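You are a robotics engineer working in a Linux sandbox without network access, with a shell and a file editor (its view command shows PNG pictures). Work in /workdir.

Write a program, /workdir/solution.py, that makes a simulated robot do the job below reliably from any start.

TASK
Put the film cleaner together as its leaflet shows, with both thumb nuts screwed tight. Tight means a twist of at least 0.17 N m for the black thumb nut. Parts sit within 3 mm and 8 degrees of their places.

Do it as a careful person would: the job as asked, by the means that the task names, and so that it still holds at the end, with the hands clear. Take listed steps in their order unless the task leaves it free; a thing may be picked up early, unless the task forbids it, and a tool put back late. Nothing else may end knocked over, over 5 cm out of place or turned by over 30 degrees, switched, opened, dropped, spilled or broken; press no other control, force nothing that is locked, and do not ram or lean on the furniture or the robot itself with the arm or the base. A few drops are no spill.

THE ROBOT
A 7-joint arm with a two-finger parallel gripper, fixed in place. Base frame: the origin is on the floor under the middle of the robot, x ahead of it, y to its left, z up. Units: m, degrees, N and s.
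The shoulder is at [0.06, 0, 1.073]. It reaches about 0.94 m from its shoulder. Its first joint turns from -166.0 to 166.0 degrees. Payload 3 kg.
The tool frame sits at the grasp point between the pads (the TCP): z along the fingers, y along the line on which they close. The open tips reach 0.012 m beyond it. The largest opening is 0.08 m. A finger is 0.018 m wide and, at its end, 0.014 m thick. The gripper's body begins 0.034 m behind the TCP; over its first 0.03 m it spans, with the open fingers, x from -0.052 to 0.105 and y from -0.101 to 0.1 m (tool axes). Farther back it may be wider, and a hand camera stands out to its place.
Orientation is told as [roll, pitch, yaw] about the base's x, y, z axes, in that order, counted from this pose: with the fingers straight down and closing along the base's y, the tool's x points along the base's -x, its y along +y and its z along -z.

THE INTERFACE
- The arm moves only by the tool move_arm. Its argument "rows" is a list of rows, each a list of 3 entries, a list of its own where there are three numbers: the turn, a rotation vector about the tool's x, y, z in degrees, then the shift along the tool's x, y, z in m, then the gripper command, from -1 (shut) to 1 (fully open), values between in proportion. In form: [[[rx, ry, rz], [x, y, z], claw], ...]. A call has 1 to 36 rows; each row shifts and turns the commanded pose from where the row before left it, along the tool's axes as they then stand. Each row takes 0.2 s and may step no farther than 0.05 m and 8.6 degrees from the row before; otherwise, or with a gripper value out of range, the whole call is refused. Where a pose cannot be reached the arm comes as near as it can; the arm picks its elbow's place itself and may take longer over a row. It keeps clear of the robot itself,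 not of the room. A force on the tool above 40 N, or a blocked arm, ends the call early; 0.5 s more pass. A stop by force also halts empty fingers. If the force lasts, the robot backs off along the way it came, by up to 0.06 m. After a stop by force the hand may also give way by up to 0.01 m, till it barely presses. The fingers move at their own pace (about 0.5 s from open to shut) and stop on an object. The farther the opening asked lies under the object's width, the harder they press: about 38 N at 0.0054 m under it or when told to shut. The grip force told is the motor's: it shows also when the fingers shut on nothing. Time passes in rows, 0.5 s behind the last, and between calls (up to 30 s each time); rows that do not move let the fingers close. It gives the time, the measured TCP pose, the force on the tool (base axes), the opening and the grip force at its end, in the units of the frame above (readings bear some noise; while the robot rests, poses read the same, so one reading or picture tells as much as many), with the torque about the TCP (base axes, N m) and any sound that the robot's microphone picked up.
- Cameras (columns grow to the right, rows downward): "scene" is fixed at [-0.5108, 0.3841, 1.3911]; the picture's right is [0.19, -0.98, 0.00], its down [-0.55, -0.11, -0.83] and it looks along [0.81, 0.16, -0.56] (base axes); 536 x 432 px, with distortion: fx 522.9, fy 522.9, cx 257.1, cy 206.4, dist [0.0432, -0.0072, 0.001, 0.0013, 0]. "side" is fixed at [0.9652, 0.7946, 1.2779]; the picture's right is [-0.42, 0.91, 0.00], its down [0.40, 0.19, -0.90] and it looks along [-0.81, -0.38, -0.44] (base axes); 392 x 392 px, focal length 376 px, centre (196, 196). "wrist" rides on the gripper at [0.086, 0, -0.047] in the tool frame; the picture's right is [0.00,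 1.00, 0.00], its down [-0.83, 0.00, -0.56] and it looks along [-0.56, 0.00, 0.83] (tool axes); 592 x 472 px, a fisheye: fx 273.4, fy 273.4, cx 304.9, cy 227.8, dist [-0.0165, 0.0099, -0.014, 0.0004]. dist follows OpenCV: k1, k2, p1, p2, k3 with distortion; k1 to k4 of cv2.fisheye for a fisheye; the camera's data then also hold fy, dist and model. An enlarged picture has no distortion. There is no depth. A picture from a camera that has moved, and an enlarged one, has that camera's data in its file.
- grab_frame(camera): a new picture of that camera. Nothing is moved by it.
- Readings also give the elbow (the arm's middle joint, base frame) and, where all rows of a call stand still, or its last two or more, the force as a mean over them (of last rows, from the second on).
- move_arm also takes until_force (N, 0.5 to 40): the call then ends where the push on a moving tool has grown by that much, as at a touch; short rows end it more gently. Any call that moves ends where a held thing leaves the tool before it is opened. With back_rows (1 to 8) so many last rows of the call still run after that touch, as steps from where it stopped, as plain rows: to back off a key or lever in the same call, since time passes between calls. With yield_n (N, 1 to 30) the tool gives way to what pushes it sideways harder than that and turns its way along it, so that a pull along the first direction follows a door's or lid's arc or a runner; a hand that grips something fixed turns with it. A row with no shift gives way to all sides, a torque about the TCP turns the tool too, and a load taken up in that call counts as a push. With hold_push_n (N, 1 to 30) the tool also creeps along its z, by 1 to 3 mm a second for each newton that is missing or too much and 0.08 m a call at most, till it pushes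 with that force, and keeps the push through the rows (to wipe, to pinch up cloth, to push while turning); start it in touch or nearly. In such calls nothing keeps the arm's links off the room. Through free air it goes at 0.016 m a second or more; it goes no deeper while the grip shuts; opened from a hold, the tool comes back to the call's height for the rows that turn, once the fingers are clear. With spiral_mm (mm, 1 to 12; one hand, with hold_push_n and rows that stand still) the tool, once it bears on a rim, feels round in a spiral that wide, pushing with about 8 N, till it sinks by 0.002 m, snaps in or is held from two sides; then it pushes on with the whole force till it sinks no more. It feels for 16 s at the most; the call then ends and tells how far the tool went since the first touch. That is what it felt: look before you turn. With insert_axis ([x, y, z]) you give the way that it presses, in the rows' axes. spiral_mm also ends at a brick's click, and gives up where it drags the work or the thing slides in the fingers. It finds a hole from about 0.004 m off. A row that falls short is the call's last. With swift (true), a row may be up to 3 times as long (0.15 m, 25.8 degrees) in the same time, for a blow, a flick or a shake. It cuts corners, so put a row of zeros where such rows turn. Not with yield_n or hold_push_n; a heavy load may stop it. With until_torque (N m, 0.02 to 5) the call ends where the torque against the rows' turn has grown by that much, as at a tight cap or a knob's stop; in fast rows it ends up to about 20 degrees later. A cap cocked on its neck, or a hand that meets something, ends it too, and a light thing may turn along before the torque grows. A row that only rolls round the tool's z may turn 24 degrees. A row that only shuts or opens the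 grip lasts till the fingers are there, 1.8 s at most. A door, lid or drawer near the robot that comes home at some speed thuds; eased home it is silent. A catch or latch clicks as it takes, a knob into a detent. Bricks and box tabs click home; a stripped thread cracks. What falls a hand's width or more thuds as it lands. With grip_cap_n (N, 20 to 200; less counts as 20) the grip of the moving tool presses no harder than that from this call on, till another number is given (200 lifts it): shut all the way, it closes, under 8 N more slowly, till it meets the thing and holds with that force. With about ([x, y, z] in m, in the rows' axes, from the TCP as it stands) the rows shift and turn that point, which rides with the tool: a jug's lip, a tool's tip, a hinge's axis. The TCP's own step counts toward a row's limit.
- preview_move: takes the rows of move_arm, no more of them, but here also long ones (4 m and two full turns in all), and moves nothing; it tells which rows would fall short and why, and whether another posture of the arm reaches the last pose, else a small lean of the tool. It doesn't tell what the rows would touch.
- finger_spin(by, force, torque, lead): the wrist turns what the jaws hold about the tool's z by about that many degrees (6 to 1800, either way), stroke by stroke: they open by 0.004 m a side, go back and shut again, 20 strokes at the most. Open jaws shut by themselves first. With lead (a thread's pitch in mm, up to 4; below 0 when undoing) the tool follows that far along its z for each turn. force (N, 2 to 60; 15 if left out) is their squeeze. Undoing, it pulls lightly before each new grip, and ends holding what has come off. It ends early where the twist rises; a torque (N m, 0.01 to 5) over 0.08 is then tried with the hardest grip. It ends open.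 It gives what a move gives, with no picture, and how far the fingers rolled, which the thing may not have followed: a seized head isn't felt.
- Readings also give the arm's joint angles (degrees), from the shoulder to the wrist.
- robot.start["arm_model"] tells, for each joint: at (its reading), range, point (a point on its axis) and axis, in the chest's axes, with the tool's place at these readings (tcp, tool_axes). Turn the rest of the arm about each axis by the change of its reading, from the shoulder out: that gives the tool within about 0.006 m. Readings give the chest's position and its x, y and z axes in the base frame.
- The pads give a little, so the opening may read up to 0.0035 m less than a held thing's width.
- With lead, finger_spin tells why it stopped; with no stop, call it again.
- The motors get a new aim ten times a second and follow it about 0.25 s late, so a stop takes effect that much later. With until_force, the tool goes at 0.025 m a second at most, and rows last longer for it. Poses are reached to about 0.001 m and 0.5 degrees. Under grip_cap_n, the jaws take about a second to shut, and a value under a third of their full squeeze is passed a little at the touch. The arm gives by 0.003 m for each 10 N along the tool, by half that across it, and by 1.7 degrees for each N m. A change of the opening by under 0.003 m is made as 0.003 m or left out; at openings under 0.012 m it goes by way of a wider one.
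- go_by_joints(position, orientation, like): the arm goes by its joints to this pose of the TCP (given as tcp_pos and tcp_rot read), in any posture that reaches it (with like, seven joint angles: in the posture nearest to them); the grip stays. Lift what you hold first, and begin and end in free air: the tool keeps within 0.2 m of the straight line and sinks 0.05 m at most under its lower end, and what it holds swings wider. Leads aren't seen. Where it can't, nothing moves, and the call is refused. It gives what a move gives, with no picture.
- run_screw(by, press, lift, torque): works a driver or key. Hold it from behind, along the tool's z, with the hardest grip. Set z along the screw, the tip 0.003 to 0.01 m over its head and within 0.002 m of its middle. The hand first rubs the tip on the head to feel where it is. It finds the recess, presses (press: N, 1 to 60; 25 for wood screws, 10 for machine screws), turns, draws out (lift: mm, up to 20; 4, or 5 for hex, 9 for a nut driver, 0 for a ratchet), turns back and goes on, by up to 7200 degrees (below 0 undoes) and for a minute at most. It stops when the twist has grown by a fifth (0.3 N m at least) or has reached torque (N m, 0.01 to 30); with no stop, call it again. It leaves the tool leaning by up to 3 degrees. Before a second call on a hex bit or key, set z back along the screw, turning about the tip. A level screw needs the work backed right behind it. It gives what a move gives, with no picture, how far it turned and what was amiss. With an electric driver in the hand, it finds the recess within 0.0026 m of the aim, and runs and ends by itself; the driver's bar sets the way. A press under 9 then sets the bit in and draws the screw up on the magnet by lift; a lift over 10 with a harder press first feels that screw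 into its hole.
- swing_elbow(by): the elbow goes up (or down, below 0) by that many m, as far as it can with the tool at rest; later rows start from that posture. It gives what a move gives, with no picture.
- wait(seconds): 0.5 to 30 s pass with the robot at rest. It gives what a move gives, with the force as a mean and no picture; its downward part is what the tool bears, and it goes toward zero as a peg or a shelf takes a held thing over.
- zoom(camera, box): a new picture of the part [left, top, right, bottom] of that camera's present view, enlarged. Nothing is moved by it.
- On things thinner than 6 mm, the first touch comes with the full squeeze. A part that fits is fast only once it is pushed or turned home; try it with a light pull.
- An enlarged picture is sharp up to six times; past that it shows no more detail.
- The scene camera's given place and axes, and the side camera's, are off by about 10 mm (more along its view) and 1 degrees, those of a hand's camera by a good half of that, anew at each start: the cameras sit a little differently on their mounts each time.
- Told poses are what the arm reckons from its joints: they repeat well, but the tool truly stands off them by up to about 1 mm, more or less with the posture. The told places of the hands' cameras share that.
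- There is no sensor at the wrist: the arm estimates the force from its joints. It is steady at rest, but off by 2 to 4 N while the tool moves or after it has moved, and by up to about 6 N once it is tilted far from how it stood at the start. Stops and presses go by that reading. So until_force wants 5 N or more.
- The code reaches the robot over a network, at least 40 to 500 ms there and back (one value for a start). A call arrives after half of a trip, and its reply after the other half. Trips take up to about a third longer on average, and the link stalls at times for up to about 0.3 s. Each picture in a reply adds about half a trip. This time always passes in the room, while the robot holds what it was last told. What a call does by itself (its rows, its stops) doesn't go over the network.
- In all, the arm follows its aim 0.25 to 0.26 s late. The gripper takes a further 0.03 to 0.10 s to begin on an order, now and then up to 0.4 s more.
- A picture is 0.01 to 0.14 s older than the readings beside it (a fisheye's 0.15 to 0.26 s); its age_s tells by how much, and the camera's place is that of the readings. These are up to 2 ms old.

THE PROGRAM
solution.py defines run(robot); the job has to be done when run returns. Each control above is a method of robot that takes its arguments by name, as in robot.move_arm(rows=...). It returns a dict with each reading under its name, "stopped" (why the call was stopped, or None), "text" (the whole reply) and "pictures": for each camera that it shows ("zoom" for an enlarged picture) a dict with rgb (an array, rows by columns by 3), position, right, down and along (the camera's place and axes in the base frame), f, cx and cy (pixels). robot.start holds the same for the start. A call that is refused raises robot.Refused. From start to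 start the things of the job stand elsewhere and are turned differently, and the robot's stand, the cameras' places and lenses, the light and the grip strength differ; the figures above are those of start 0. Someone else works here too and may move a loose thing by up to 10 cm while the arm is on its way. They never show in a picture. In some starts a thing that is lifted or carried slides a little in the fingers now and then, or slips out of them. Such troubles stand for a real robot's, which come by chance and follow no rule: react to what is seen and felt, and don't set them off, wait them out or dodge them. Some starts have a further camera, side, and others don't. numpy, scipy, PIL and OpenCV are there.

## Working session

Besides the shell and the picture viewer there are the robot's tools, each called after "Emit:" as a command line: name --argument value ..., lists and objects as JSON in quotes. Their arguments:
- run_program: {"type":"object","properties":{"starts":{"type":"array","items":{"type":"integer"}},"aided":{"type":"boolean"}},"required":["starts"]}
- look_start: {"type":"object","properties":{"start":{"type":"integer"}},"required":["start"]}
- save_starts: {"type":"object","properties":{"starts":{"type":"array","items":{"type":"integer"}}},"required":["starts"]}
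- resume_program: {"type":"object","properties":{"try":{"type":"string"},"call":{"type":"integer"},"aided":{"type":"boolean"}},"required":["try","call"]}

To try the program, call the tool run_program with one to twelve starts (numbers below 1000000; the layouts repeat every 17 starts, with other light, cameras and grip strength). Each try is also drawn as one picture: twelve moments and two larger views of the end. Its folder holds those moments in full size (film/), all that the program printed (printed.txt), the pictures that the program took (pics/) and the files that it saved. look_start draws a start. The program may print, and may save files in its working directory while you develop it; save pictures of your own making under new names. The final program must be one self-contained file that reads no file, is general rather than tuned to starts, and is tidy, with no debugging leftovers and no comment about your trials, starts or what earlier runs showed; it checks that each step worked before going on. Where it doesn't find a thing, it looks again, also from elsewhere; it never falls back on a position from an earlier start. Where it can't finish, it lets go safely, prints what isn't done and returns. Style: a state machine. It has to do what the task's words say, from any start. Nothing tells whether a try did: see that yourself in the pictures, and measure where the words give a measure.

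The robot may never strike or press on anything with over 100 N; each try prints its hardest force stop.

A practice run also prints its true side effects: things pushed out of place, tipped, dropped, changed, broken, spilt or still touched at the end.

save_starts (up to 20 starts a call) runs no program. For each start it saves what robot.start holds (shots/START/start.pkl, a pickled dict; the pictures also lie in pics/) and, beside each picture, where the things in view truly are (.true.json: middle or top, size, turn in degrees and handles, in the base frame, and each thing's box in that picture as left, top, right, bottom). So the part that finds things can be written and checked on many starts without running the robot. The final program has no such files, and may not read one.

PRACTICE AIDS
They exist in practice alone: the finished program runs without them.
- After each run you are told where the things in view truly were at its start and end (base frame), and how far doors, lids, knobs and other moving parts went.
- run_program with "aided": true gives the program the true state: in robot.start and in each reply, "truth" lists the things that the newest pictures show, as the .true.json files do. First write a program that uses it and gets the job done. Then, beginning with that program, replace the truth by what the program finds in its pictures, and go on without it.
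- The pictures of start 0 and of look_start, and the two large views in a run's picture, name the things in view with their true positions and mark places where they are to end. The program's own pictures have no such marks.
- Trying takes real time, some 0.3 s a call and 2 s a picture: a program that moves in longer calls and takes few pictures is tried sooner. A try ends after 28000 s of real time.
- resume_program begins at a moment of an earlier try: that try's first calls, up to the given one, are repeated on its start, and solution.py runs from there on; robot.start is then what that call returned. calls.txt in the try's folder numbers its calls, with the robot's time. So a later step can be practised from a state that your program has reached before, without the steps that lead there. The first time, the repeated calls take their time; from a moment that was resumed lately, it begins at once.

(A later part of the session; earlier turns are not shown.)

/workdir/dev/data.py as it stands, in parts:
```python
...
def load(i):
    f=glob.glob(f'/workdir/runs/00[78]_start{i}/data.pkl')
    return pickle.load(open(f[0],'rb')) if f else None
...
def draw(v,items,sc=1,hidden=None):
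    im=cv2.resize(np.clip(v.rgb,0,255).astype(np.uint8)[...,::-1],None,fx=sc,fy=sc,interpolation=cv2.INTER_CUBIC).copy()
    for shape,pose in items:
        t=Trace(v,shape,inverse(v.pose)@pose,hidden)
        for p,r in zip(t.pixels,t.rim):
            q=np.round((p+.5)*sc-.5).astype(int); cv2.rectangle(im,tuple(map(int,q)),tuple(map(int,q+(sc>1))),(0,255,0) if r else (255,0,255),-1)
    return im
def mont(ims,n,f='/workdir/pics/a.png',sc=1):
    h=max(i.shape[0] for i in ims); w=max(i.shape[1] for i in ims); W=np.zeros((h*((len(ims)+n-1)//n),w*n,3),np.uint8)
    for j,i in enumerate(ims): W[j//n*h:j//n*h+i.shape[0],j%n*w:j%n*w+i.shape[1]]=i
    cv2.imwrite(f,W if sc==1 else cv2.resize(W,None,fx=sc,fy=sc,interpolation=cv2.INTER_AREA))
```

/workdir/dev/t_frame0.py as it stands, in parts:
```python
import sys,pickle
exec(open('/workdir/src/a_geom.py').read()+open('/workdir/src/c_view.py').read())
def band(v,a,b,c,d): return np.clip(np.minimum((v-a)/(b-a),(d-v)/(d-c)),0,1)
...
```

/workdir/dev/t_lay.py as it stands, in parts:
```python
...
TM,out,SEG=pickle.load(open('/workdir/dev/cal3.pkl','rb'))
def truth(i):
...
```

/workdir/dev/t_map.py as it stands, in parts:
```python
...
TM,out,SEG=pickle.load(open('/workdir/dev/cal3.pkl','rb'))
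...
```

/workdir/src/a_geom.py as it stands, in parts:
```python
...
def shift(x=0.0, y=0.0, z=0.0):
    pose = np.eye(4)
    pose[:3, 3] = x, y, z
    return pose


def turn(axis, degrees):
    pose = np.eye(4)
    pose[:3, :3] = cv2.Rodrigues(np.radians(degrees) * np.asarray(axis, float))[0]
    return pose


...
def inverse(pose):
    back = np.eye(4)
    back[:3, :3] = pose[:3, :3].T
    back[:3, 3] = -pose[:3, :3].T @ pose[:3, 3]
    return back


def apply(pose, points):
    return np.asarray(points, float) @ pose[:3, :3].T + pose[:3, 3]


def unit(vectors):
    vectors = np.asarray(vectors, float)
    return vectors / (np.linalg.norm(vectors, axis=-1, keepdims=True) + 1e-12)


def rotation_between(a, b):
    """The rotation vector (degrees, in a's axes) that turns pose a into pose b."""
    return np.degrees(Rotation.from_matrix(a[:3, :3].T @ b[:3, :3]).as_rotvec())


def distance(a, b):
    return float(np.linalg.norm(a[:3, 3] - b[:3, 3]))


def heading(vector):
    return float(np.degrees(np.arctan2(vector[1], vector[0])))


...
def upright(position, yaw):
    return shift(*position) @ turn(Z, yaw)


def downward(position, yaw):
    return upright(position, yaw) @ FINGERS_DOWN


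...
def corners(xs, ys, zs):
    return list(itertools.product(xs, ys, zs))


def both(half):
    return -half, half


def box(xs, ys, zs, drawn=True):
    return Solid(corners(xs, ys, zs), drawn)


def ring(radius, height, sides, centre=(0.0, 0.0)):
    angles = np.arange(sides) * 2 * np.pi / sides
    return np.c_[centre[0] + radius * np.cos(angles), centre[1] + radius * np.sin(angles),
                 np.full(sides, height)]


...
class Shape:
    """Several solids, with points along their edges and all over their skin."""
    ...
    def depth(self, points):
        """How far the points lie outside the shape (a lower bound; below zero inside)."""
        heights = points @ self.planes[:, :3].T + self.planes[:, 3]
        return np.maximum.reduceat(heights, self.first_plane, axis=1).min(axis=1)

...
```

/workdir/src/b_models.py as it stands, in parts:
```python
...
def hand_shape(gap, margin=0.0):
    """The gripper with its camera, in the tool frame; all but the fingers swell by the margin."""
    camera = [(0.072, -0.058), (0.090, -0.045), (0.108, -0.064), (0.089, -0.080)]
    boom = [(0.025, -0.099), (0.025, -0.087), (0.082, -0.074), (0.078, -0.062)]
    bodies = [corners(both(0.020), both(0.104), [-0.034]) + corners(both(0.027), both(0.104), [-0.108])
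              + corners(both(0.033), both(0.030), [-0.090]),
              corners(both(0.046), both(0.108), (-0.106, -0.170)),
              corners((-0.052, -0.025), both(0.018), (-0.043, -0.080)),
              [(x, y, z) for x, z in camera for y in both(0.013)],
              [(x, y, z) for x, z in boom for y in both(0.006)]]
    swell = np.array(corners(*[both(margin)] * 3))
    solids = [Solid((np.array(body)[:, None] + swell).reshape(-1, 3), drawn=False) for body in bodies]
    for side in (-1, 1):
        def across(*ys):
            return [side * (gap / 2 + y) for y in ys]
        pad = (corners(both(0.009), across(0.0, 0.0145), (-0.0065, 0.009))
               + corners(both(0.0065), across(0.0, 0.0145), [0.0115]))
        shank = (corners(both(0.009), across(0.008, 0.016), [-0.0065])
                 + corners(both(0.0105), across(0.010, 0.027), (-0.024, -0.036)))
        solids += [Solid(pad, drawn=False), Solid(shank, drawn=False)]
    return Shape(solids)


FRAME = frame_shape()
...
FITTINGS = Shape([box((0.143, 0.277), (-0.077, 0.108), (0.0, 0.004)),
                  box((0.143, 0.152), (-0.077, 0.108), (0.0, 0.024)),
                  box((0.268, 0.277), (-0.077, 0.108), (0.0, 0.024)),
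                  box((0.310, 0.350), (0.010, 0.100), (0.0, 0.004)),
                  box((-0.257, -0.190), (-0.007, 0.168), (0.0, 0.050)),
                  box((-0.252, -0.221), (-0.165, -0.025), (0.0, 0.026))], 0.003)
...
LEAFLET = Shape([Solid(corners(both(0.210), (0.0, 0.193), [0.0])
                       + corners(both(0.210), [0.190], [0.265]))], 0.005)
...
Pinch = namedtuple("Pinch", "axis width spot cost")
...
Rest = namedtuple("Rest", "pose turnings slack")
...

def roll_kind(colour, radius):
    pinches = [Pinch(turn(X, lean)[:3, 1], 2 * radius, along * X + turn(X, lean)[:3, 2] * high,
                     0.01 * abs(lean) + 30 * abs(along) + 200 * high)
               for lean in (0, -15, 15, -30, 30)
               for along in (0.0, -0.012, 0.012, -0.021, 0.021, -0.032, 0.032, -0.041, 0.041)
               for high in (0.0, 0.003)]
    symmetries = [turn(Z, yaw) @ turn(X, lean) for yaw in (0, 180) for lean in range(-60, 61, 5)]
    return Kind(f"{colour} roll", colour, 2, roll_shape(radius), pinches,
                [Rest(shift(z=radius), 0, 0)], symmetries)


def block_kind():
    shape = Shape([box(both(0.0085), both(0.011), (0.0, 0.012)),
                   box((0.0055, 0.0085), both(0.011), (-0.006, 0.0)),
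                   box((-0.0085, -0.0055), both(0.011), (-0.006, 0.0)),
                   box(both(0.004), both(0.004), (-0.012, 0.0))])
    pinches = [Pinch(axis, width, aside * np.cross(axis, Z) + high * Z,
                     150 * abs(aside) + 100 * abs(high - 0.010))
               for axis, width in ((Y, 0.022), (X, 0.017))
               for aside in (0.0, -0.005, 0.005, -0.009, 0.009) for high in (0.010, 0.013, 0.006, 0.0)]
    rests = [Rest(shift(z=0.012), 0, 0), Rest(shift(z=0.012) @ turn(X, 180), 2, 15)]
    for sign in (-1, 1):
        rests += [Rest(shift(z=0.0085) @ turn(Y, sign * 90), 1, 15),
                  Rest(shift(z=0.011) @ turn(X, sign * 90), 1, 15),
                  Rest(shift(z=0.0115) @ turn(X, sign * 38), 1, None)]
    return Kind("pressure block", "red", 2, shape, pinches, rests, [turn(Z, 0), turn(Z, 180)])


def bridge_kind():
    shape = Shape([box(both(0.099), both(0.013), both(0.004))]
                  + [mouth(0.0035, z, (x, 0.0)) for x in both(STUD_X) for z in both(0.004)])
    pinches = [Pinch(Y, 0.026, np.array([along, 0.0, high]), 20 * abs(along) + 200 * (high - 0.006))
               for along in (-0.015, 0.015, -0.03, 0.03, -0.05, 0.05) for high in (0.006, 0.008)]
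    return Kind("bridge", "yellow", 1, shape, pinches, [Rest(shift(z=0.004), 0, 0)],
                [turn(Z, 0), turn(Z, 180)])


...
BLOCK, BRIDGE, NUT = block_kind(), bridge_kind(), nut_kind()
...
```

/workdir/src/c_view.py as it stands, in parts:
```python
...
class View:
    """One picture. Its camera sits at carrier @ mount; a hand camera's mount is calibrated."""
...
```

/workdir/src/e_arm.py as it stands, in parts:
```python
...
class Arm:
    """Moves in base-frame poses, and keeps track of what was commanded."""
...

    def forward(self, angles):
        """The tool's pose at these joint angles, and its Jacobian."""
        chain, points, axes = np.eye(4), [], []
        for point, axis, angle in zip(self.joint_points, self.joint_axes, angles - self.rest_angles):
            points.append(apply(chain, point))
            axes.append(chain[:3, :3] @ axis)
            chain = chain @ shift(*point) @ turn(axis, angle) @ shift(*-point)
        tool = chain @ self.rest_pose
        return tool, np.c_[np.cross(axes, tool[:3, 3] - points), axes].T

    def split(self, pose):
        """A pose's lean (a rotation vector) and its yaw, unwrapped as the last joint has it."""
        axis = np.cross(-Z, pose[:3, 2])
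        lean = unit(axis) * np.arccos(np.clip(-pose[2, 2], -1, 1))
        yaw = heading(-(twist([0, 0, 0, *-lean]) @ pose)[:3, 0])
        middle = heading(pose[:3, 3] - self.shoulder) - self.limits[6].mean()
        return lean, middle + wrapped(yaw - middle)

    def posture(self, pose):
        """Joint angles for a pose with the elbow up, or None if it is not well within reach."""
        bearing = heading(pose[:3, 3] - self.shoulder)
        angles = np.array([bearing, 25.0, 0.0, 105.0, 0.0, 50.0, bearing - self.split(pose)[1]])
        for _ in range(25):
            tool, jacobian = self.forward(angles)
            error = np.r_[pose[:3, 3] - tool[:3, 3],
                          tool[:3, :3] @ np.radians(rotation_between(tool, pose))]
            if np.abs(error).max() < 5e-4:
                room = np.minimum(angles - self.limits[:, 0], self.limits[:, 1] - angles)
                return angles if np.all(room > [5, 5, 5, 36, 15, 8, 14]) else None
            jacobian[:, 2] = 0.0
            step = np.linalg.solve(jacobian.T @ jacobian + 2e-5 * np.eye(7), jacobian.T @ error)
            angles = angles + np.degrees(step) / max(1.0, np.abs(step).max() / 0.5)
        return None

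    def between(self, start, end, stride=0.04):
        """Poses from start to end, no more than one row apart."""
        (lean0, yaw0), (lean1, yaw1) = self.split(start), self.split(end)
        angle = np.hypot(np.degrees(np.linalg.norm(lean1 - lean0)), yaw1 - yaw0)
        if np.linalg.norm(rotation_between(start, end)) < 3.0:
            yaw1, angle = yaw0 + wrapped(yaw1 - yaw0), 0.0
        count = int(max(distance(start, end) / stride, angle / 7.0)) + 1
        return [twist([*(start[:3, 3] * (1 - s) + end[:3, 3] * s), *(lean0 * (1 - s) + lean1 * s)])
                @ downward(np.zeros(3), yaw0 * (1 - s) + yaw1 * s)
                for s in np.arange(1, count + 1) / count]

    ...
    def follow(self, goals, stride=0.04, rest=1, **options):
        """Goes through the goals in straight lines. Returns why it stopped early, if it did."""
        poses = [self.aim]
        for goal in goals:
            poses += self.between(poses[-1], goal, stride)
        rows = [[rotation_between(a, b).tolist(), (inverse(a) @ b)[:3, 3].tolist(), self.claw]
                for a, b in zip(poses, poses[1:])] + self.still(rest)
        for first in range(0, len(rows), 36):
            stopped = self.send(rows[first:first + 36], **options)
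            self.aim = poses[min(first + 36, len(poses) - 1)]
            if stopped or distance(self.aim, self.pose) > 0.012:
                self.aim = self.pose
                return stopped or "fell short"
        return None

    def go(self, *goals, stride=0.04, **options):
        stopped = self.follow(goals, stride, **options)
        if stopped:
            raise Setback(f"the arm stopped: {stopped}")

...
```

```bash
cd /workdir
python3 - <<'E'
s=open('/workdir/src/e_arm.py').read()
old=s[s.index('    def forward('):s.index('    def split(')]
new='''    def forward(self, angles):
        """The tool's pose at these joint angles, its Jacobian, and where the joints are."""
        chain, points, axes = np.eye(4), [], []
        for point, axis, angle in zip(self.joint_points, self.joint_axes, angles - self.rest_angles):
            points.append(apply(chain, point))
            axes.append(chain[:3, :3] @ axis)
            link = turn(axis, angle)
            link[:3, 3] = point - link[:3, :3] @ point
            chain = chain @ link
        tool = chain @ self.rest_pose
        return tool, np.c_[np.cross(axes, tool[:3, 3] - points), axes].T, points

'''
s=s.replace(old,new)
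old=s[s.index('    def posture('):s.index('    def between(')]
new='''    def forearm(self, pose):
        """Where the wrist and the elbow are at a pose, or None if it is not well within reach."""
        bearing = heading(pose[:3, 3] - self.shoulder)
        angles = np.array([bearing, 30.0, 0.0, 115.0, 0.0, 35.0, bearing - self.split(pose)[1]])
        ease = np.array([1.0, 1.0, 0.3, 1.0, 0.3, 1.0, 1.0])
        for _ in range(20):
            tool, jacobian, joints = self.forward(angles)
            error = np.r_[pose[:3, 3] - tool[:3, 3],
                          tool[:3, :3] @ np.radians(rotation_between(tool, pose))]
            if np.abs(error).max() < 1e-3:
                room = np.minimum(angles - self.limits[:, 0], self.limits[:, 1] - angles)
                stretched = angles[3] - self.limits[3, 0] < 38
                return None if stretched or np.any(room < [5, 5, 5, 3, 15, 8, 14]) else (joints[5], joints[3])
            step = ease * jacobian.T.dot(np.linalg.solve(jacobian * ease @ jacobian.T + 2e-5 * np.eye(6), error))
            angles = angles + np.degrees(step) / max(1.0, np.abs(step).max() / 0.5)
        return None

'''
s=s.replace(old,new)
s=s.replace('''            if stopped or distance(self.aim, self.pose) > 0.012:
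''','''            if stopped or distance(self.aim, self.pose) > 0.008 or angle_between(self.aim, self.pose) > 4:
''')
s=s.replace("if np.linalg.norm(rotation_between(start, end)) < 3.0:","if angle_between(start, end) < 3.0:")
open('/workdir/src/e_arm.py','w').write(s)
s=open('/workdir/src/a_geom.py').read()
s=s.replace('''def distance(a, b):''','''def angle_between(a, b):
    return float(np.degrees(np.arccos(np.clip((np.sum(a[:3, :3] * b[:3, :3]) - 1) / 2, -1, 1))))


def distance(a, b):''')
s=s.replace('''def heading(vector):''','''def slant(direction):
    """How far a direction is from straight up."""
    return float(np.degrees(np.arccos(np.clip(direction[2], -1, 1))))


def heading(vector):''')
open('/workdir/src/a_geom.py','w').write(s)
E
cat > src/f_plan.py <<'E'


# ---------------------------------------------------------------- planning

# The hold is the tool's pose in the part's frame; the gap is the opening to come and go with.
Grasp = namedtuple("Grasp", "cost hold width gap")
# A placing is the tool's pose where the way down begins and where the part is let go.
Placing = namedtuple("Placing", "cost above down")

STEEPEST = 60
APPROACH = 0.045
RELEASE_PLAY = 0.008


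def is_roll(kind):
    return kind.name.endswith("roll")


def raised(pose, height):
    return shift(z=height) @ pose


def backed(tool, length):
    return tool @ shift(z=-length)


def rest_of(part):
    """The way of lying that is nearest to the part's, and the angle between the two."""
    angles = [slant([0, 0, rest.pose[2, :3] @ part.pose[2, :3]]) for rest in part.kind.rests]
    return part.kind.rests[int(np.argmin(angles))], min(angles)


class Space:
    """The things on the bench, and the ways for the hand among them."""

    def __init__(self, arm, frame, things):
        self.arm, self.frame, self.top = arm, frame, frame[2, 3]
        self.points = np.vstack([apply(pose, shape.skin) for shape, pose in things])

    def room(self, shape, pose, most=0.012):
        """The distance between a shape and the nearest thing, up to a limit."""
        local = apply(inverse(pose), self.points)
        for axis in range(3):
            local = local[(local[:, axis] > shape.low[axis] - most)
                          & (local[:, axis] < shape.high[axis] + most)]
        return float(shape.depth(local).min(initial=most)) if len(local) else most

    def height(self, shape, pose):
        return float(apply(pose, shape.corners)[:, 2].min() - self.top)

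    def hand_room(self, tool, gap, most=0.012):
        hand = hand_shape(round(gap, 3), 0.002)
        return -1.0 if self.height(hand, tool) < 0.001 else self.room(hand, tool, most)

    def within_reach(self, tool):
        """Whether the arm gets there with its wrist and forearm clear of everything."""
        joints = self.arm.forearm(tool) if slant(-tool[:3, 2]) <= STEEPEST else None
        if joints is None:
            return False
        wrist, elbow = joints
        along = np.clip((self.points - wrist) @ unit(elbow - wrist), 0, None)
        apart = np.linalg.norm(self.points - wrist - np.outer(along, unit(elbow - wrist)), axis=1)
        return apart.min() > 0.095 and wrist[2] - self.top > 0.075

    def holds_down(self, part):
        """Whether something lies over the part."""
        return any(self.room(part.kind.shape, raised(part.pose, up)) < -0.0025
                   for up in (0.004, 0.009, 0.016, 0.026, 0.04))

    def grasps(self, part):
        """The grasps that the hand can get to, roughly the best first."""
        drafts = []
        for pinch, sign in itertools.product(part.kind.pinches, (1, -1)):
            base = shift(*pinch.spot)
            forward = unit(pinch.axis[2] * pinch.axis - Z)
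            base[:3, :3] = np.c_[np.cross(sign * pinch.axis, forward), sign * pinch.axis, forward]
            for pitch, swing in PITCHES:
                hold = base @ swing
                tilt = slant(-part.pose[:3, :3] @ hold[:3, 2])
                if tilt <= STEEPEST:
                    drafts.append((pinch.cost + 0.02 * tilt + 0.3 * (pitch != 0), hold, pinch.width))
        for cost, hold, width in sorted(drafts, key=lambda draft: draft[0]):
            grasp = self.grasp(part, hold, width, cost)
            if grasp is not None:
                yield grasp

    def grasp(self, part, hold, width, cost=0.0, need=0.0012):
        tool = part.pose @ hold
        if self.hand_room(tool, width) < need:
            return None
        best = None
        for play, penalty in ((0.014, 0.0), (0.009, 0.3), (0.005, 0.9)):
            room = 1.0
            for back in (0.0, 0.012, 0.025, APPROACH, 0.07, 0.10):
                room = min(room, self.hand_room(backed(tool, back), width + play))
                if room < need:
                    break
            else:
                total = cost + penalty + 200 * max(0.0, 0.006 - room)
                if best is None or total < best.cost:
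                    best = Grasp(total, hold, width, width + play)
                if room >= 0.006:
                    break
        if best is None or not self.within_reach(tool):
            return None
        lifts = (self.hand_room(raised(tool, up), width) for up in np.arange(0.01, 0.16, 0.012))
        return best if all(room > need for room in lifts) else None

    def seating(self, step, hold, width):
        """The best way to bring a held part down to its place on the frame."""
        kind, seat = step.kind, self.frame @ step.pose
        entry = (UPRIGHT_TOP + 0.014 - step.pose[2, 3]) if is_roll(kind) else 0.018
        if kind is NUT and slant(-hold[:3, 2]) > 3.5:
            return None
        best = None
        for symmetry in kind.symmetries:
            tool = seat @ symmetry @ hold
            if slant(-tool[:3, 2]) > (40 if is_roll(kind) else STEEPEST):
                continue
            drop, least = entry + 0.03, 1.0
            while drop > 0:
                room = self.hand_room(raised(tool, drop), width + RELEASE_PLAY, 0.02)
                lower = max(0.0, drop - max(room, 0.003))
                if self.hand_room(raised(tool, lower), width + RELEASE_PLAY) < (0.0025 if is_roll(kind) else 0.0005):
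                    break
                drop, least = lower, min(least, room)
            if drop > (entry - 0.022 if is_roll(kind) else 0.0):
                continue
            down = raised(tool, drop)
            twist_left = abs(self.arm.off_centre(tool)) / 180
            cost = 50 * drop + 0.012 * slant(-tool[:3, 2]) + 100 * max(0.0, 0.005 - least) + 0.2 * twist_left
            if best is not None and cost >= best.cost:
                continue
            leaving = (self.hand_room(backed(down, back), width + RELEASE_PLAY)
                       for back in np.arange(0.01, 0.11, 0.01))
            if all(room > 0.001 for room in leaving) and self.within_reach(down):
                best = Placing(cost, raised(tool, entry), down)
        return best

    def free_spots(self, kind):
        """Bare places on the bench, the handiest first."""
        spots = [(x, y) for x in np.arange(-0.15, 0.37, 0.03) for y in (-0.13, -0.10, 0.11, 0.14)]
        spots.sort(key=lambda spot: np.hypot(spot[0] + 0.12, spot[1] + 0.13))
        size = np.abs(kind.shape.corners[:, :2]).max(axis=0) + 0.02
        patch = Shape([box(both(size[0]), both(size[1]), (0.0, 0.2), drawn=False)])
        for spot in spots:
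            for yaw in (90, 270, 0, 180, 45, 135, 225, 315):
                place = self.frame @ upright([*spot, 0.0], yaw)
                if apply(inverse(self.frame) @ place, patch.corners)[:, 1].min() > BENCH_Y[0] - 0.01 \
                        and self.room(patch, place) > 0:
                    yield place

    def setting_down(self, kind, hold, width, turnings, spots):
        """A way to lay a held part on the bench, at most so many turnings from right way up."""
        options = []
        for rest in kind.rests:
            if rest.slack is None or rest.turnings > turnings:
                continue
            swings = [turn(X, lean) for lean in range(-30, 31, 15)] if is_roll(kind) else \
                [turn(hold[:3, 1], angle) for angle in np.unique(np.linspace(-1, 1, 5) * rest.slack)]
            for swing in swings:
                lying = rest.pose @ swing
                lying = raised(lying, -apply(lying, kind.shape.corners)[:, 2].min())
                tilt = slant(-(lying @ hold)[:3, 2])
                off = 0.0 if is_roll(kind) else angle_between(swing, np.eye(4))
                if tilt <= STEEPEST and apply(lying @ hold, hand_shape(width, 0.002).corners)[:, 2].min() > 0.001:
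                    options.append((2 * rest.turnings + 0.01 * tilt + 0.05 * off, lying @ hold))
        for cost, lying in sorted(options, key=lambda option: option[0])[:3]:
            for spot in spots:
                tool = spot @ lying
                path = [raised(tool, up) for up in (0.0, 0.02, 0.05, 0.09)] + [backed(tool, 0.05)]
                if all(self.hand_room(pose, width + 0.012) > 0.006 for pose in path) \
                        and self.within_reach(tool):
                    return Placing(cost, raised(tool, 0.03), tool)
        return None

    def route(self, start, end, gap, load=None):
        """Waypoints that rise from start, cross over everything, and sink to end."""
        for level in self.top + np.array([0.07, 0.11, 0.15, 0.19, 0.22, 0.25, 0.29]):
            first, last = (raised(pose, max(0.0, level - pose[2, 3])) for pose in (start, end))
            for pose in self.arm.between(first, last, 0.015):
                hand = hand_shape(round(gap, 3), 0.002)
                bodies = [(hand, pose)] + ([(load.kind.shape, pose @ load.pose)] if load else [])
                slack = min(0.012, 0.3 * min(distance(pose, start), distance(pose, end)))
                if any(self.room(*body) < slack or self.height(*body) < 3 * slack for body in bodies):
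                    break
            else:
                break
        return [first, last, end]


PITCHES = [(pitch, turn(Y, pitch) @ shift(z=-PAD_MIDDLE)) for pitch in range(-174, 181, 6)]
E
python3 - <<'E'
s=open('/workdir/src/e_arm.py').read()
s=s.replace('''    def forearm(''','''    def off_centre(self, pose):
        """How far the last joint is from the middle of its range at a pose."""
        return heading(pose[:3, 3] - self.shoulder) - self.limits[6].mean() - self.split(pose)[1]

    def forearm(''')
open('/workdir/src/e_arm.py','w').write(s)
E
cat > dev/t_plan.py <<'E'
exec(open('/workdir/dev/t_lay.py').read().split("if __name__")[0])
NAME={'white adhesive roll':WHITE_ROLL,'blue tacky roll':BLUE_ROLL,'red pressure block':BLOCK,'yellow bridge':BRIDGE,'black thumb nut':NUT}
def world(i):
    F=out[i][1]; parts=[]; leaf=None
    for t in truth(i):
        if t['name'] in NAME: parts.append(Part(NAME[t['name']],upright(t['centre'],t['yaw'])))
        if t['name']=='film cleaner leaflet': leaf=upright(t['centre'],t['yaw'])@shift(0,-.0965,-.133)
    return F,parts,leaf
def desc(F,T):
    T=inverse(F)@T; return f'p={(T[:3,3]*1000).round()} z={T[:3,2].round(2)} cam={T[:3,0].round(2)}'
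if __name__=='__main__':
  for i in map(int,sys.argv[1:]):
    class R: start=load(i)['start']
    a=Arm(R); F,parts,leaf=world(i); fixed=[(FRAME,F),(FITTINGS,F),(LEAFLET,leaf)]
    print('== layout',i)
    for n,step in enumerate(STEPS):
        t0=time.time(); res=[]
        for p in [p for p in parts if p.kind is step.kind]:
            sp=Space(a,F,fixed+[(q.kind.shape,q.pose) for q in parts if q is not p])
            if sp.holds_down(p): print('  covered'); continue
            best=None; gs=list(itertools.islice(sp.grasps(p),12))
            for g in gs:
                pl=sp.seating(step,g.hold,g.width)
                if pl and (best is None or g.cost+pl.cost<best[0]): best=(g.cost+pl.cost,p,g,pl)
            if best: res.append(best)
            elif gs:
                spots=list(itertools.islice(sp.free_spots(p.kind),24)); pl=sp.setting_down(p.kind,gs[0].hold,gs[0].width,0,spots); res.append((10+gs[0].cost,p,gs[0],pl))
            else: print('  NO GRASP',p.kind.name,apply(inverse(F),p.pose[:3,3]))
        if not res: print(n,'FAIL'); continue
        c,p,g,pl=min(res,key=lambda r:r[0]); parts=[q for q in parts if q is not p]; fixed.append((step.kind.shape,F@step.pose))
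        print(n,step.kind.name,f'c={c:.1f} gap+{(g.gap-g.width)*1000:.0f} hold',(g.hold[:3,3]*1000).round(),'pick',desc(F,p.pose@g.hold),'| put',pl and desc(F,pl.down),f'{time.time()-t0:.1f}s')
E
python3 dev/t_plan.py 11 0
```

```text
== layout 11
0 white roll c=1.3 gap+14 hold [12.  0.  3.] pick p=[223.  -9.  25.] z=[ 0.  0. -1.] cam=[1. 0. 0.] | put p=[-12.   1.  41.] z=[-0.   -0.5  -0.87] cam=[-1.  0.  0.] 6.1s
  NO GRASP blue roll [0.2135 0.1747 0.0112]
1 blue roll c=1.0 gap+14 hold [0. 0. 3.] pick p=[ 196. -152.   14.] z=[ 0.  0. -1.] cam=[0.98 0.17 0.  ] | put p=[-0.  2. 64.] z=[-0.   -0.57 -0.82] cam=[ 1. -0.  0.] 3.5s
  NO GRASP blue roll [0.2135 0.1747 0.0112]
2 FAIL
3 white roll c=13.0 gap+14 hold [43.  0.  2.] pick p=[41. 95. 15.] z=[-0.58 -0.33 -0.74] cam=[-0.65 -0.36  0.67] | put None 1.6s
4 pressure block c=0.2 gap+14 hold [ 0.  0. 13.] pick p=[341. -86.  25.] z=[ 0.  0. -1.] cam=[ 0.11 -0.99  0.  ] | put p=[-62.   0. 130.] z=[ 0.  0. -1.] cam=[ 1. -0.  0.] 0.6s
5 pressure block c=0.2 gap+14 hold [ 0.  0. 13.] pick p=[390. 132.  25.] z=[ 0.  0. -1.] cam=[ 0.97 -0.22  0.  ] | put p=[ 62.   0. 130.] z=[ 0.  0. -1.] cam=[ 1. -0.  0.] 0.3s
  NO GRASP bridge [-0.0255  0.1384  0.0042]
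6 FAIL
7 thumb nut c=0.0 gap+14 hold [0. 0. 9.] pick p=[361. 227.  16.] z=[ 0.  0. -1.] cam=[ 0.52 -0.86  0.  ] | put p=[-88.   0. 154.] z=[ 0.  0. -1.] cam=[ 0.71 -0.71  0.  ] 1.7s
8 thumb nut c=0.0 gap+14 hold [0. 0. 9.] pick p=[ 293. -127.   16.] z=[ 0.  0. -1.] cam=[-0.07 -1.    0.  ] | put p=[ 88.   0. 154.] z=[ 0.  0. -1.] cam=[ 0.71 -0.71  0.  ] 0.9s
== layout 0
0 white roll c=1.1 gap+14 hold [-12.   0.   3.] pick p=[ 329. -154.   16.] z=[ 0.  0. -1.] cam=[ 0.96 -0.28  0.  ] | put p=[12.  1. 38.] z=[-0.   -0.5  -0.87] cam=[ 1. -0.  0.] 5.1s
  NO GRASP blue roll [-0.0523  0.0533  0.0112]
1 blue roll c=1.7 gap+14 hold [-12.   0.   3.] pick p=[101. -81.  14.] z=[ 0.05  0.09 -0.99] cam=[-0.48 -0.87 -0.1 ] | put p=[12.  2. 65.] z=[-0.1  -0.57 -0.81] cam=[ 0.99 -0.06 -0.09] 4.7s
  NO GRASP blue roll [-0.0523  0.0533  0.0112]
2 FAIL
3 white roll c=13.0 gap+14 hold [-42.   0.   2.] pick p=[204. 157.  16.] z=[-0.39  0.11 -0.91] cam=[ 0.88 -0.24 -0.41] | put p=[ -90. -160.   15.] z=[-0.29  0.29 -0.91] cam=[ 0.65 -0.65 -0.41] 1.7s
4 pressure block c=0.2 gap+14 hold [ 0.  0. 13.] pick p=[ 34. 154.  25.] z=[ 0.  0. -1.] cam=[0.64 0.77 0.  ] | put p=[-62.   0. 130.] z=[ 0.  0. -1.] cam=[ 1. -0.  0.] 3.0s
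5 pressure block c=1.1 gap+14 hold [ 1.  0. 12.] pick p=[313. 201.  25.] z=[-0.08  0.4  -0.91] cam=[ 0.17 -0.9  -0.41] | put p=[ 63.   0. 129.] z=[-0.41  0.   -0.91] cam=[ 0.91 -0.   -0.41] 2.6s
  NO GRASP bridge [0.0047 0.0872 0.0042]
6 FAIL
7 thumb nut c=0.0 gap+14 hold [0. 0. 9.] pick p=[ 144. -156.   16.] z=[ 0.  0. -1.] cam=[ 0.63 -0.78  0.  ] | put p=[-88.   0. 154.] z=[ 0.  0. -1.] cam=[ 0.71 -0.71  0.  ] 2.0s
8 thumb nut c=0.0 gap+14 hold [0. 0. 9.] pick p=[269. 134.  16.] z=[ 0.  0. -1.] cam=[0.26 0.97 0.  ] | put p=[ 88.   0. 154.] z=[ 0.  0. -1.] cam=[ 0.71 -0.71  0.  ] 1.0s
```

```bash
cd /workdir && cat > dev/t_leaf.py <<'E'
exec(open('/workdir/dev/t_map.py').read().split("if __name__")[0])
exec(open('/workdir/dev/t_plan.py').read().split("if __name__ ==")[0].split("if __name__=='__main__':\n  for")[0])
ims=[]
for i in (11,0,3,7):
    V={e['tag']:View(e['pic'],out[i][0],TM,e['gap']) for e in load(i)['D']}; F,parts,leaf=world(i)
    print(i,(inverse(F)@leaf)[:3,3])
    ims+= [draw(V[t],[(LEAFLET,leaf),(FITTINGS,F)]+[(p.kind.shape,p.pose) for p in parts]) for t in('s1','s2','c0')]
mont(ims,3)
class R: start=load(11)['start']
a=Arm(R); F,parts,leaf=world(11); p=[p for p in parts if p.kind is BRIDGE][0]
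for nm,th in (('frame',(FRAME,F)),('fit',(FITTINGS,F)),('leaf',(LEAFLET,leaf))):
    sp=Space(a,F,[th]); T=p.pose@downward([-.015,0,.0087],0); print(nm,sp.hand_room(T,.026,.05),sp.within_reach(T))
E
python3 dev/t_leaf.py
```

```text
11 [0.0495 0.207  0.0002]
0 [0.0358 0.2227 0.0002]
3 [ 0.0805  0.2138 -0.0001]
7 [ 0.0787  0.212  -0.    ]
frame 0.0013704884596450612 True
fit 0.04004752044362408 True
leaf 0.00012056074766361724 True
```

View /workdir/pics/a.png

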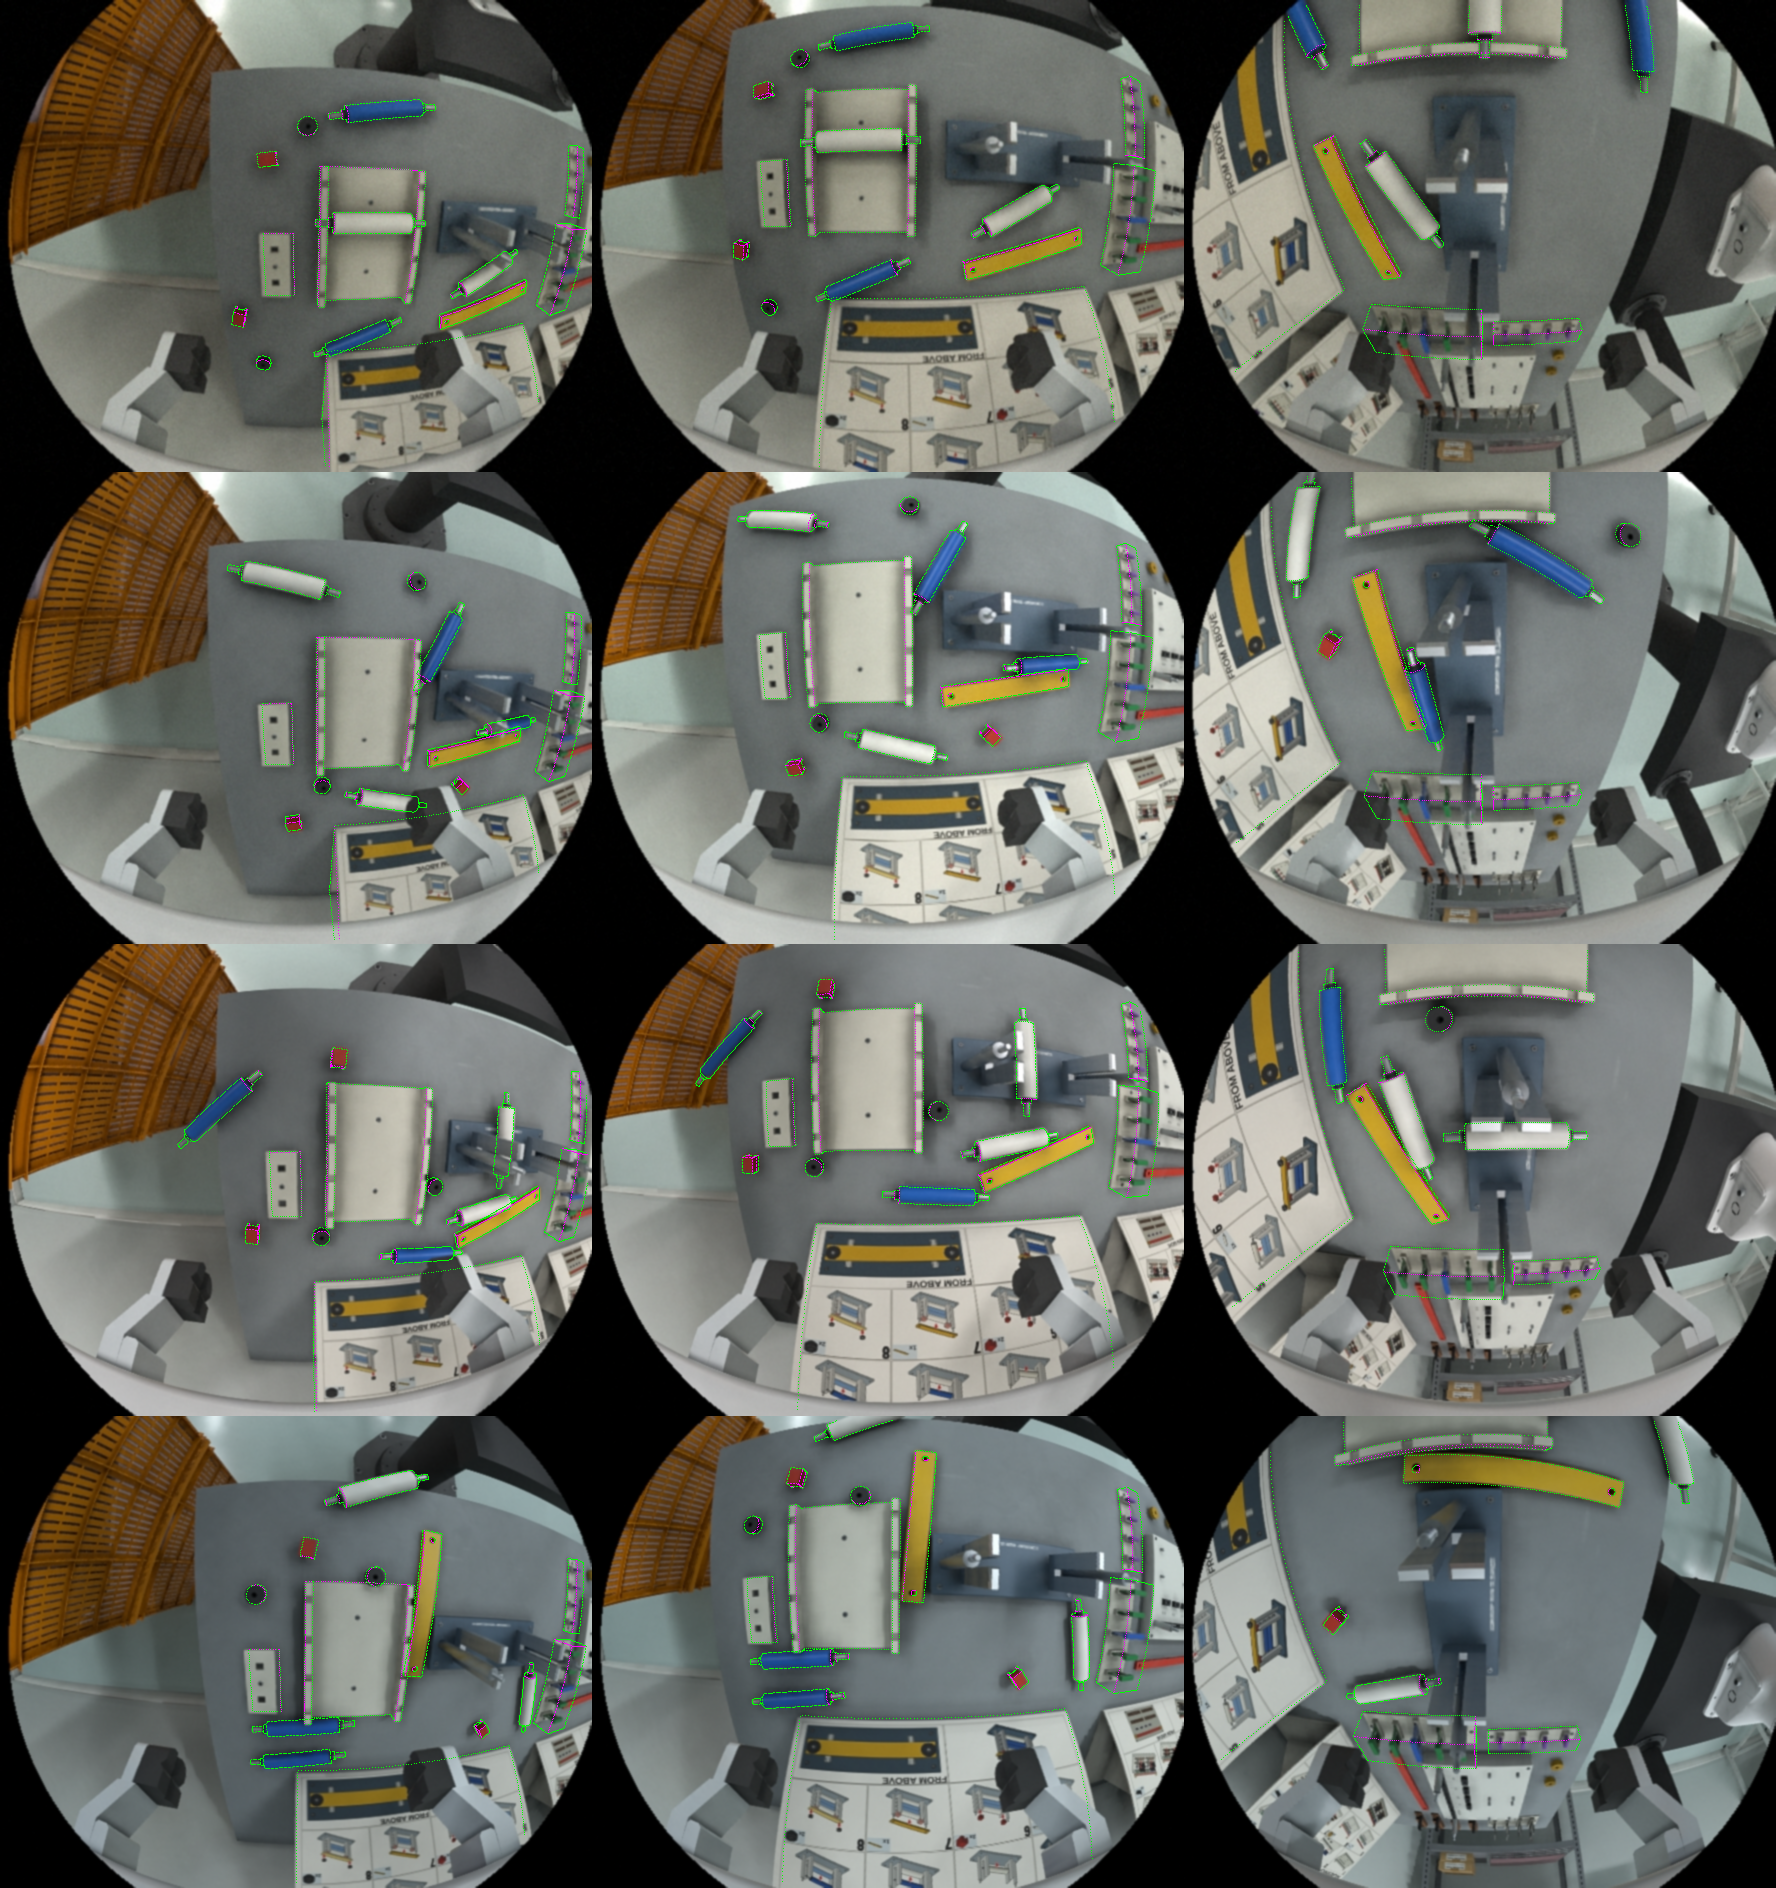

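```bash
cd /workdir
python3 - <<'E'
s=open('/workdir/src/b_models.py').read()
old=s[s.index("    bodies = [corners"):s.index("              corners((-0.052")]
new='''    bodies = [corners(both(0.019), both(0.096), [-0.034]) + corners(both(0.021), both(0.101), [-0.044])
              + corners(both(0.024), (-0.098, 0.103), [-0.104]) + corners(both(0.008), [0.103], [-0.126])
              + corners(both(0.032), both(0.025), (-0.088, -0.100)),
              [*ring(0.046, -0.104, 12), *ring(0.046, -0.190, 12)] + corners(both(0.040), [-0.089], (-0.108, -0.150)),
'''
s=s.replace(old,new)
old=s[s.index("def roll_kind"):s.index("    symmetries = [turn(Z, yaw) @ turn(X, lean)")]
new='''def roll_kind(colour, radius):
    places = [(along, 2 * radius) for along in (0.0, 0.012, 0.021, 0.032, 0.043)] + [(0.066, 0.008)]
    pinches = [Pinch(turn(X, lean)[:3, 1], width, along * X + turn(X, lean)[:3, 2] * high,
                     0.02 * abs(lean) + 700 * along ** 2 + 200 * high)
               for lean in (0, -7, 7, -14, 14) for reach, width in places for along in {reach, -reach}
               for high in (0.0, 0.003)]
'''
s=s.replace(old,new)
s=s.replace("for along in (-0.015, 0.015, -0.03, 0.03, -0.05, 0.05) for high in (0.006, 0.008)]","for reach in (0.015, 0.03, 0.05, 0.07, 0.091) for along in both(reach)\n               for high in (0.006, 0.008)]")
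s=s.replace("20 * abs(along) + 200 * (high - 0.006)","400 * along ** 2 + 200 * (high - 0.006)")
open('/workdir/src/b_models.py','w').write(s)
E
cat > dev/t_plan2.py <<'E'
exec(open('/workdir/dev/t_plan.py').read().split("if __name__=='__main__':\n  for")[0])
for i in map(int,sys.argv[1:]):
    class R: start=load(i)['start']
    a=Arm(R); F,parts,leaf=world(i); fixed=[(FRAME,F),(FITTINGS,F),(LEAFLET,leaf)]
    for p in parts:
        if abs(apply(inverse(F),p.pose[:3,3])[1])<.03 and p.pose[2,3]>.76: continue
        t0=time.time(); sp=Space(a,F,fixed); gs=list(itertools.islice(sp.grasps(p),3))
        if not gs: print(i,'NO GRASP',p.kind.name,apply(inverse(F),p.pose[:3,3]),heading((inverse(F)@p.pose)[:3,0])//1,f'{time.time()-t0:.1f}s'); continue
        g=min(gs,key=lambda g:g.cost)
        if g.cost>1: print(i,p.kind.name,f'c={g.cost:.1f} gap+{(g.gap-g.width)*1000:.0f} hold',(g.hold[:3,3]*1000).round(),'pick',desc(F,p.pose@g.hold),f'{time.time()-t0:.1f}s')
E
export OMP_NUM_THREADS=1 OPENBLAS_NUM_THREADS=1; (python3 dev/t_plan2.py 0 1 2 3 4 5 6 7 > /tmp/a.txt & python3 dev/t_plan2.py 8 9 10 11 13 14 15 16 > /tmp/b.txt; wait); cat /tmp/a.txt /tmp/b.txt
```

```text
0 blue roll c=4.9 gap+14 hold [67. -1.  6.] pick p=[-119.   47.   17.] z=[ 0.22 -0.1  -0.97] cam=[0.97 0.13 0.21] 1.5s
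1 blue roll c=1.3 gap+14 hold [-1.  0.  6.] pick p=[-70.  86.  16.] z=[ 0.25 -0.19 -0.95] cam=[ 0.76 -0.57  0.31] 0.8s
2 bridge c=1.0 gap+14 hold [16.  0. 11.] pick p=[-36.  98.  14.] z=[-0.19 -0.09 -0.98] cam=[-0.88 -0.43  0.21] 0.2s
3 NO GRASP blue roll [0.1215 0.1683 0.0109] 177.0 0.5s
3 thumb nut c=1.1 gap+14 hold [-1. -0.  8.] pick p=[124.  57.  15.] z=[-0.41  0.01 -0.91] cam=[ 0.91 -0.02 -0.41] 0.5s
4 white roll c=1.4 gap+14 hold [12. -1.  6.] pick p=[218. 161.  19.] z=[ 0.03  0.12 -0.99] cam=[-0.97  0.26  0.  ] 0.3s
4 NO GRASP pressure block [0.3462 0.2633 0.0122] -126.0 3.0s
5 blue roll c=2.3 gap+14 hold [23.  0.  2.] pick p=[ 5. 53. 23.] z=[-0.31 -0.68 -0.66] cam=[-0.42 -0.53  0.74] 2.7s
5 white roll c=1.2 gap+14 hold [-21.   0.   3.] pick p=[ 209. -111.   16.] z=[ 0.  0. -1.] cam=[ 0.97 -0.26  0.  ] 0.2s
6 blue roll c=3.9 gap+14 hold [-67.   0.   2.] pick p=[66. 71. 22.] z=[-0.42 -0.26 -0.87] cam=[-0.74 -0.46  0.5 ] 5.7s
7 blue roll c=4.7 gap+9 hold [65. -1.  6.] pick p=[353. 187.  17.] z=[ 0.19  0.14 -0.97] cam=[-0.97 -0.1  -0.21] 1.3s
7 white roll c=1.6 gap+14 hold [-12.   1.   6.] pick p=[-130.  115.   19.] z=[-0.09 -0.13 -0.99] cam=[ 0.26 -0.96  0.1 ] 0.5s
7 bridge c=1.0 gap+14 hold [-50.   0.   9.] pick p=[ 114. -101.   13.] z=[ 0.  0. -1.] cam=[-0.08 -1.    0.  ] 0.3s
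8 thumb nut c=1.9 gap+14 hold [-5. -5.  8.] pick p=[372. 209.  15.] z=[ 0.14  0.48 -0.87] cam=[-0.24 -0.83 -0.5 ] 4.8s
10 blue roll c=1.2 gap+14 hold [-22.   0.   2.] pick p=[-26.  90.  19.] z=[-0.4   0.08 -0.91] cam=[ 0.9  -0.17 -0.41] 0.7s
11 blue roll c=2.7 gap+14 hold [-43.  -1.   6.] pick p=[175. 156.  17.] z=[-0.05  0.11 -0.99] cam=[-0.91 -0.42  0.  ] 0.7s
11 white roll c=2.5 gap+14 hold [34.  0.  2.] pick p=[33. 91. 15.] z=[-0.65 -0.36 -0.67] cam=[-0.58 -0.33  0.74] 1.4s
13 blue roll c=1.2 gap+14 hold [-22.   0.   3.] pick p=[-81.  74.  17.] z=[-0.22 -0.21 -0.95] cam=[ 0.68  0.66 -0.31] 0.6s
13 NO GRASP blue roll [-0.043   0.1758  0.0109] -178.0 0.4s
13 white roll c=2.2 gap+9 hold [43.  0.  3.] pick p=[314.  49.  19.] z=[ 0.  0. -1.] cam=[ 0.38 -0.93  0.  ] 0.5s
13 NO GRASP pressure block [0.3713 0.2302 0.0119] 140.0 2.8s
13 bridge c=1.0 gap+14 hold [50.  0.  9.] pick p=[-17. 108.  13.] z=[ 0.  0. -1.] cam=[1.   0.05 0.  ] 0.1s
14 NO GRASP blue roll [0.0183 0.1683 0.0114] 179.0 0.5s
15 bridge c=3.3 gap+14 hold [-71.   0.  11.] pick p=[-113.  140.   14.] z=[ 0.31  0.01 -0.95] cam=[0.95 0.02 0.31] 0.2s
```

```bash
cd /workdir && python3 - <<'E'
s=open('/workdir/src/b_models.py').read()
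s=s.replace("for lean in (0, -7, 7, -14, 14) for reach, width in places for along in {reach, -reach}\n               for high in (0.0, 0.003)]","for lean in (0, -5, 5, -10, 10, -14, 14) for reach, width in places\n               for along in {reach, -reach} for high in (0.0, 0.003, 0.0055)]")
old=s[s.index("    pinches = [Pinch(axis, width, aside"):s.index("    rests = [Rest(shift(z=0.012), 0, 0)")]
new='''    axes = [(turn(Z, yaw)[:3, 1], 0.0 if yaw % 90 == 0 else 1.0) for yaw in (0, 90, -19, 19, -38, 38, -62, 62)]
    pinches = [Pinch(axis, np.ptp(shape.corners @ axis), aside * np.cross(axis, Z) + high * Z,
                     cost + 150 * abs(aside) + 100 * abs(high - 0.010))
               for axis, cost in axes for high in (0.010, 0.013, 0.006, 0.0)
               for aside in ((0.0,) if cost else (0.0, -0.005, 0.005, -0.009, 0.009))]
'''
s=s.replace(old,new)
open('/workdir/src/b_models.py','w').write(s)
s=open('/workdir/src/f_plan.py').read()
s=s.replace('''        if kind is NUT and slant(-hold[:3, 2]) > 3.5:
            return None
''','''        if kind is NUT and slant(-hold[:3, 2]) > 3.5 or kind is BLOCK and abs(hold[1, 1]) < 0.99:
            return None
''')
open('/workdir/src/f_plan.py','w').write(s)
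E
export OMP_NUM_THREADS=1 OPENBLAS_NUM_THREADS=1; (python3 dev/t_plan2.py 0 3 4 7 > /tmp/a.txt & python3 dev/t_plan2.py 13 14 15 > /tmp/b.txt; wait); cat /tmp/a.txt /tmp/b.txt
```

```text
0 blue roll c=3.2 gap+14 hold [-32.  -1.   8.] pick p=[-21.  58.  19.] z=[ 0.02 -0.17 -0.98] cam=[0.99 0.1  0.  ] 2.5s
0 white roll c=1.1 gap+14 hold [-21.   0.   3.] pick p=[184. 162.  16.] z=[ 0.02  0.08 -1.  ] cam=[ 0.97 -0.26  0.  ] 0.4s
3 blue roll c=3.3 gap+9 hold [-22.   1.   8.] pick p=[143. 166.  19.] z=[-0.2   0.18 -0.96] cam=[ 0.98 -0.01 -0.2 ] 1.5s
3 thumb nut c=1.1 gap+14 hold [-1. -0.  8.] pick p=[124.  57.  15.] z=[-0.41  0.01 -0.91] cam=[ 0.91 -0.02 -0.41] 0.5s
4 white roll c=1.8 gap+9 hold [21. -0.  3.] pick p=[227. 159.  16.] z=[-0.08  0.11 -0.99] cam=[-0.96  0.25  0.1 ] 0.4s
4 NO GRASP pressure block [0.3462 0.2633 0.0122] -126.0 5.6s
7 blue roll c=2.8 gap+14 hold [43. -1.  8.] pick p=[331. 184.  19.] z=[-0.02  0.17 -0.98] cam=[-0.99 -0.12  0.  ] 2.4s
7 white roll c=1.6 gap+14 hold [-0.  0.  6.] pick p=[-128.  103.   19.] z=[-0.06 -0.12 -0.99] cam=[-0.25  0.96 -0.1 ] 0.8s
7 bridge c=1.0 gap+14 hold [-50.   0.   9.] pick p=[ 114. -101.   13.] z=[ 0.  0. -1.] cam=[-0.08 -1.    0.  ] 0.3s
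13 white roll c=1.2 gap+14 hold [21.  0.  3.] pick p=[ 94. -83.  16.] z=[-0.07  0.04 -1.  ] cam=[0.51 0.86 0.  ] 0.8s
13 blue roll c=1.5 gap+14 hold [-22.  -0.   3.] pick p=[-81.  74.  18.] z=[-0.09 -0.21 -0.97] cam=[ 0.72  0.67 -0.21] 0.8s
13 blue roll c=5.0 gap+14 hold [-66.   2.   8.] pick p=[ 23. 176.  19.] z=[-0.01  0.24 -0.97] cam=[1.   0.04 0.  ] 1.4s
13 white roll c=2.2 gap+9 hold [43.  0.  3.] pick p=[314.  49.  19.] z=[ 0.  0. -1.] cam=[ 0.38 -0.93  0.  ] 0.8s
13 pressure block c=1.9 gap+14 hold [-1.  1. 12.] pick p=[371. 229.  24.] z=[ 0.1   0.49 -0.87] cam=[-0.18 -0.85 -0.5 ] 3.8s
13 bridge c=1.0 gap+14 hold [50.  0.  9.] pick p=[-17. 108.  13.] z=[ 0.  0. -1.] cam=[1.   0.05 0.  ] 0.1s
14 blue roll c=2.2 gap+14 hold [0. 1. 8.] pick p=[ 18. 167.  19.] z=[ 0.    0.17 -0.98] cam=[ 1.   -0.02  0.  ] 0.5s
15 bridge c=3.3 gap+14 hold [-71.   0.  11.] pick p=[-113.  140.   14.] z=[ 0.31  0.01 -0.95] cam=[0.95 0.02 0.31] 0.2s
```

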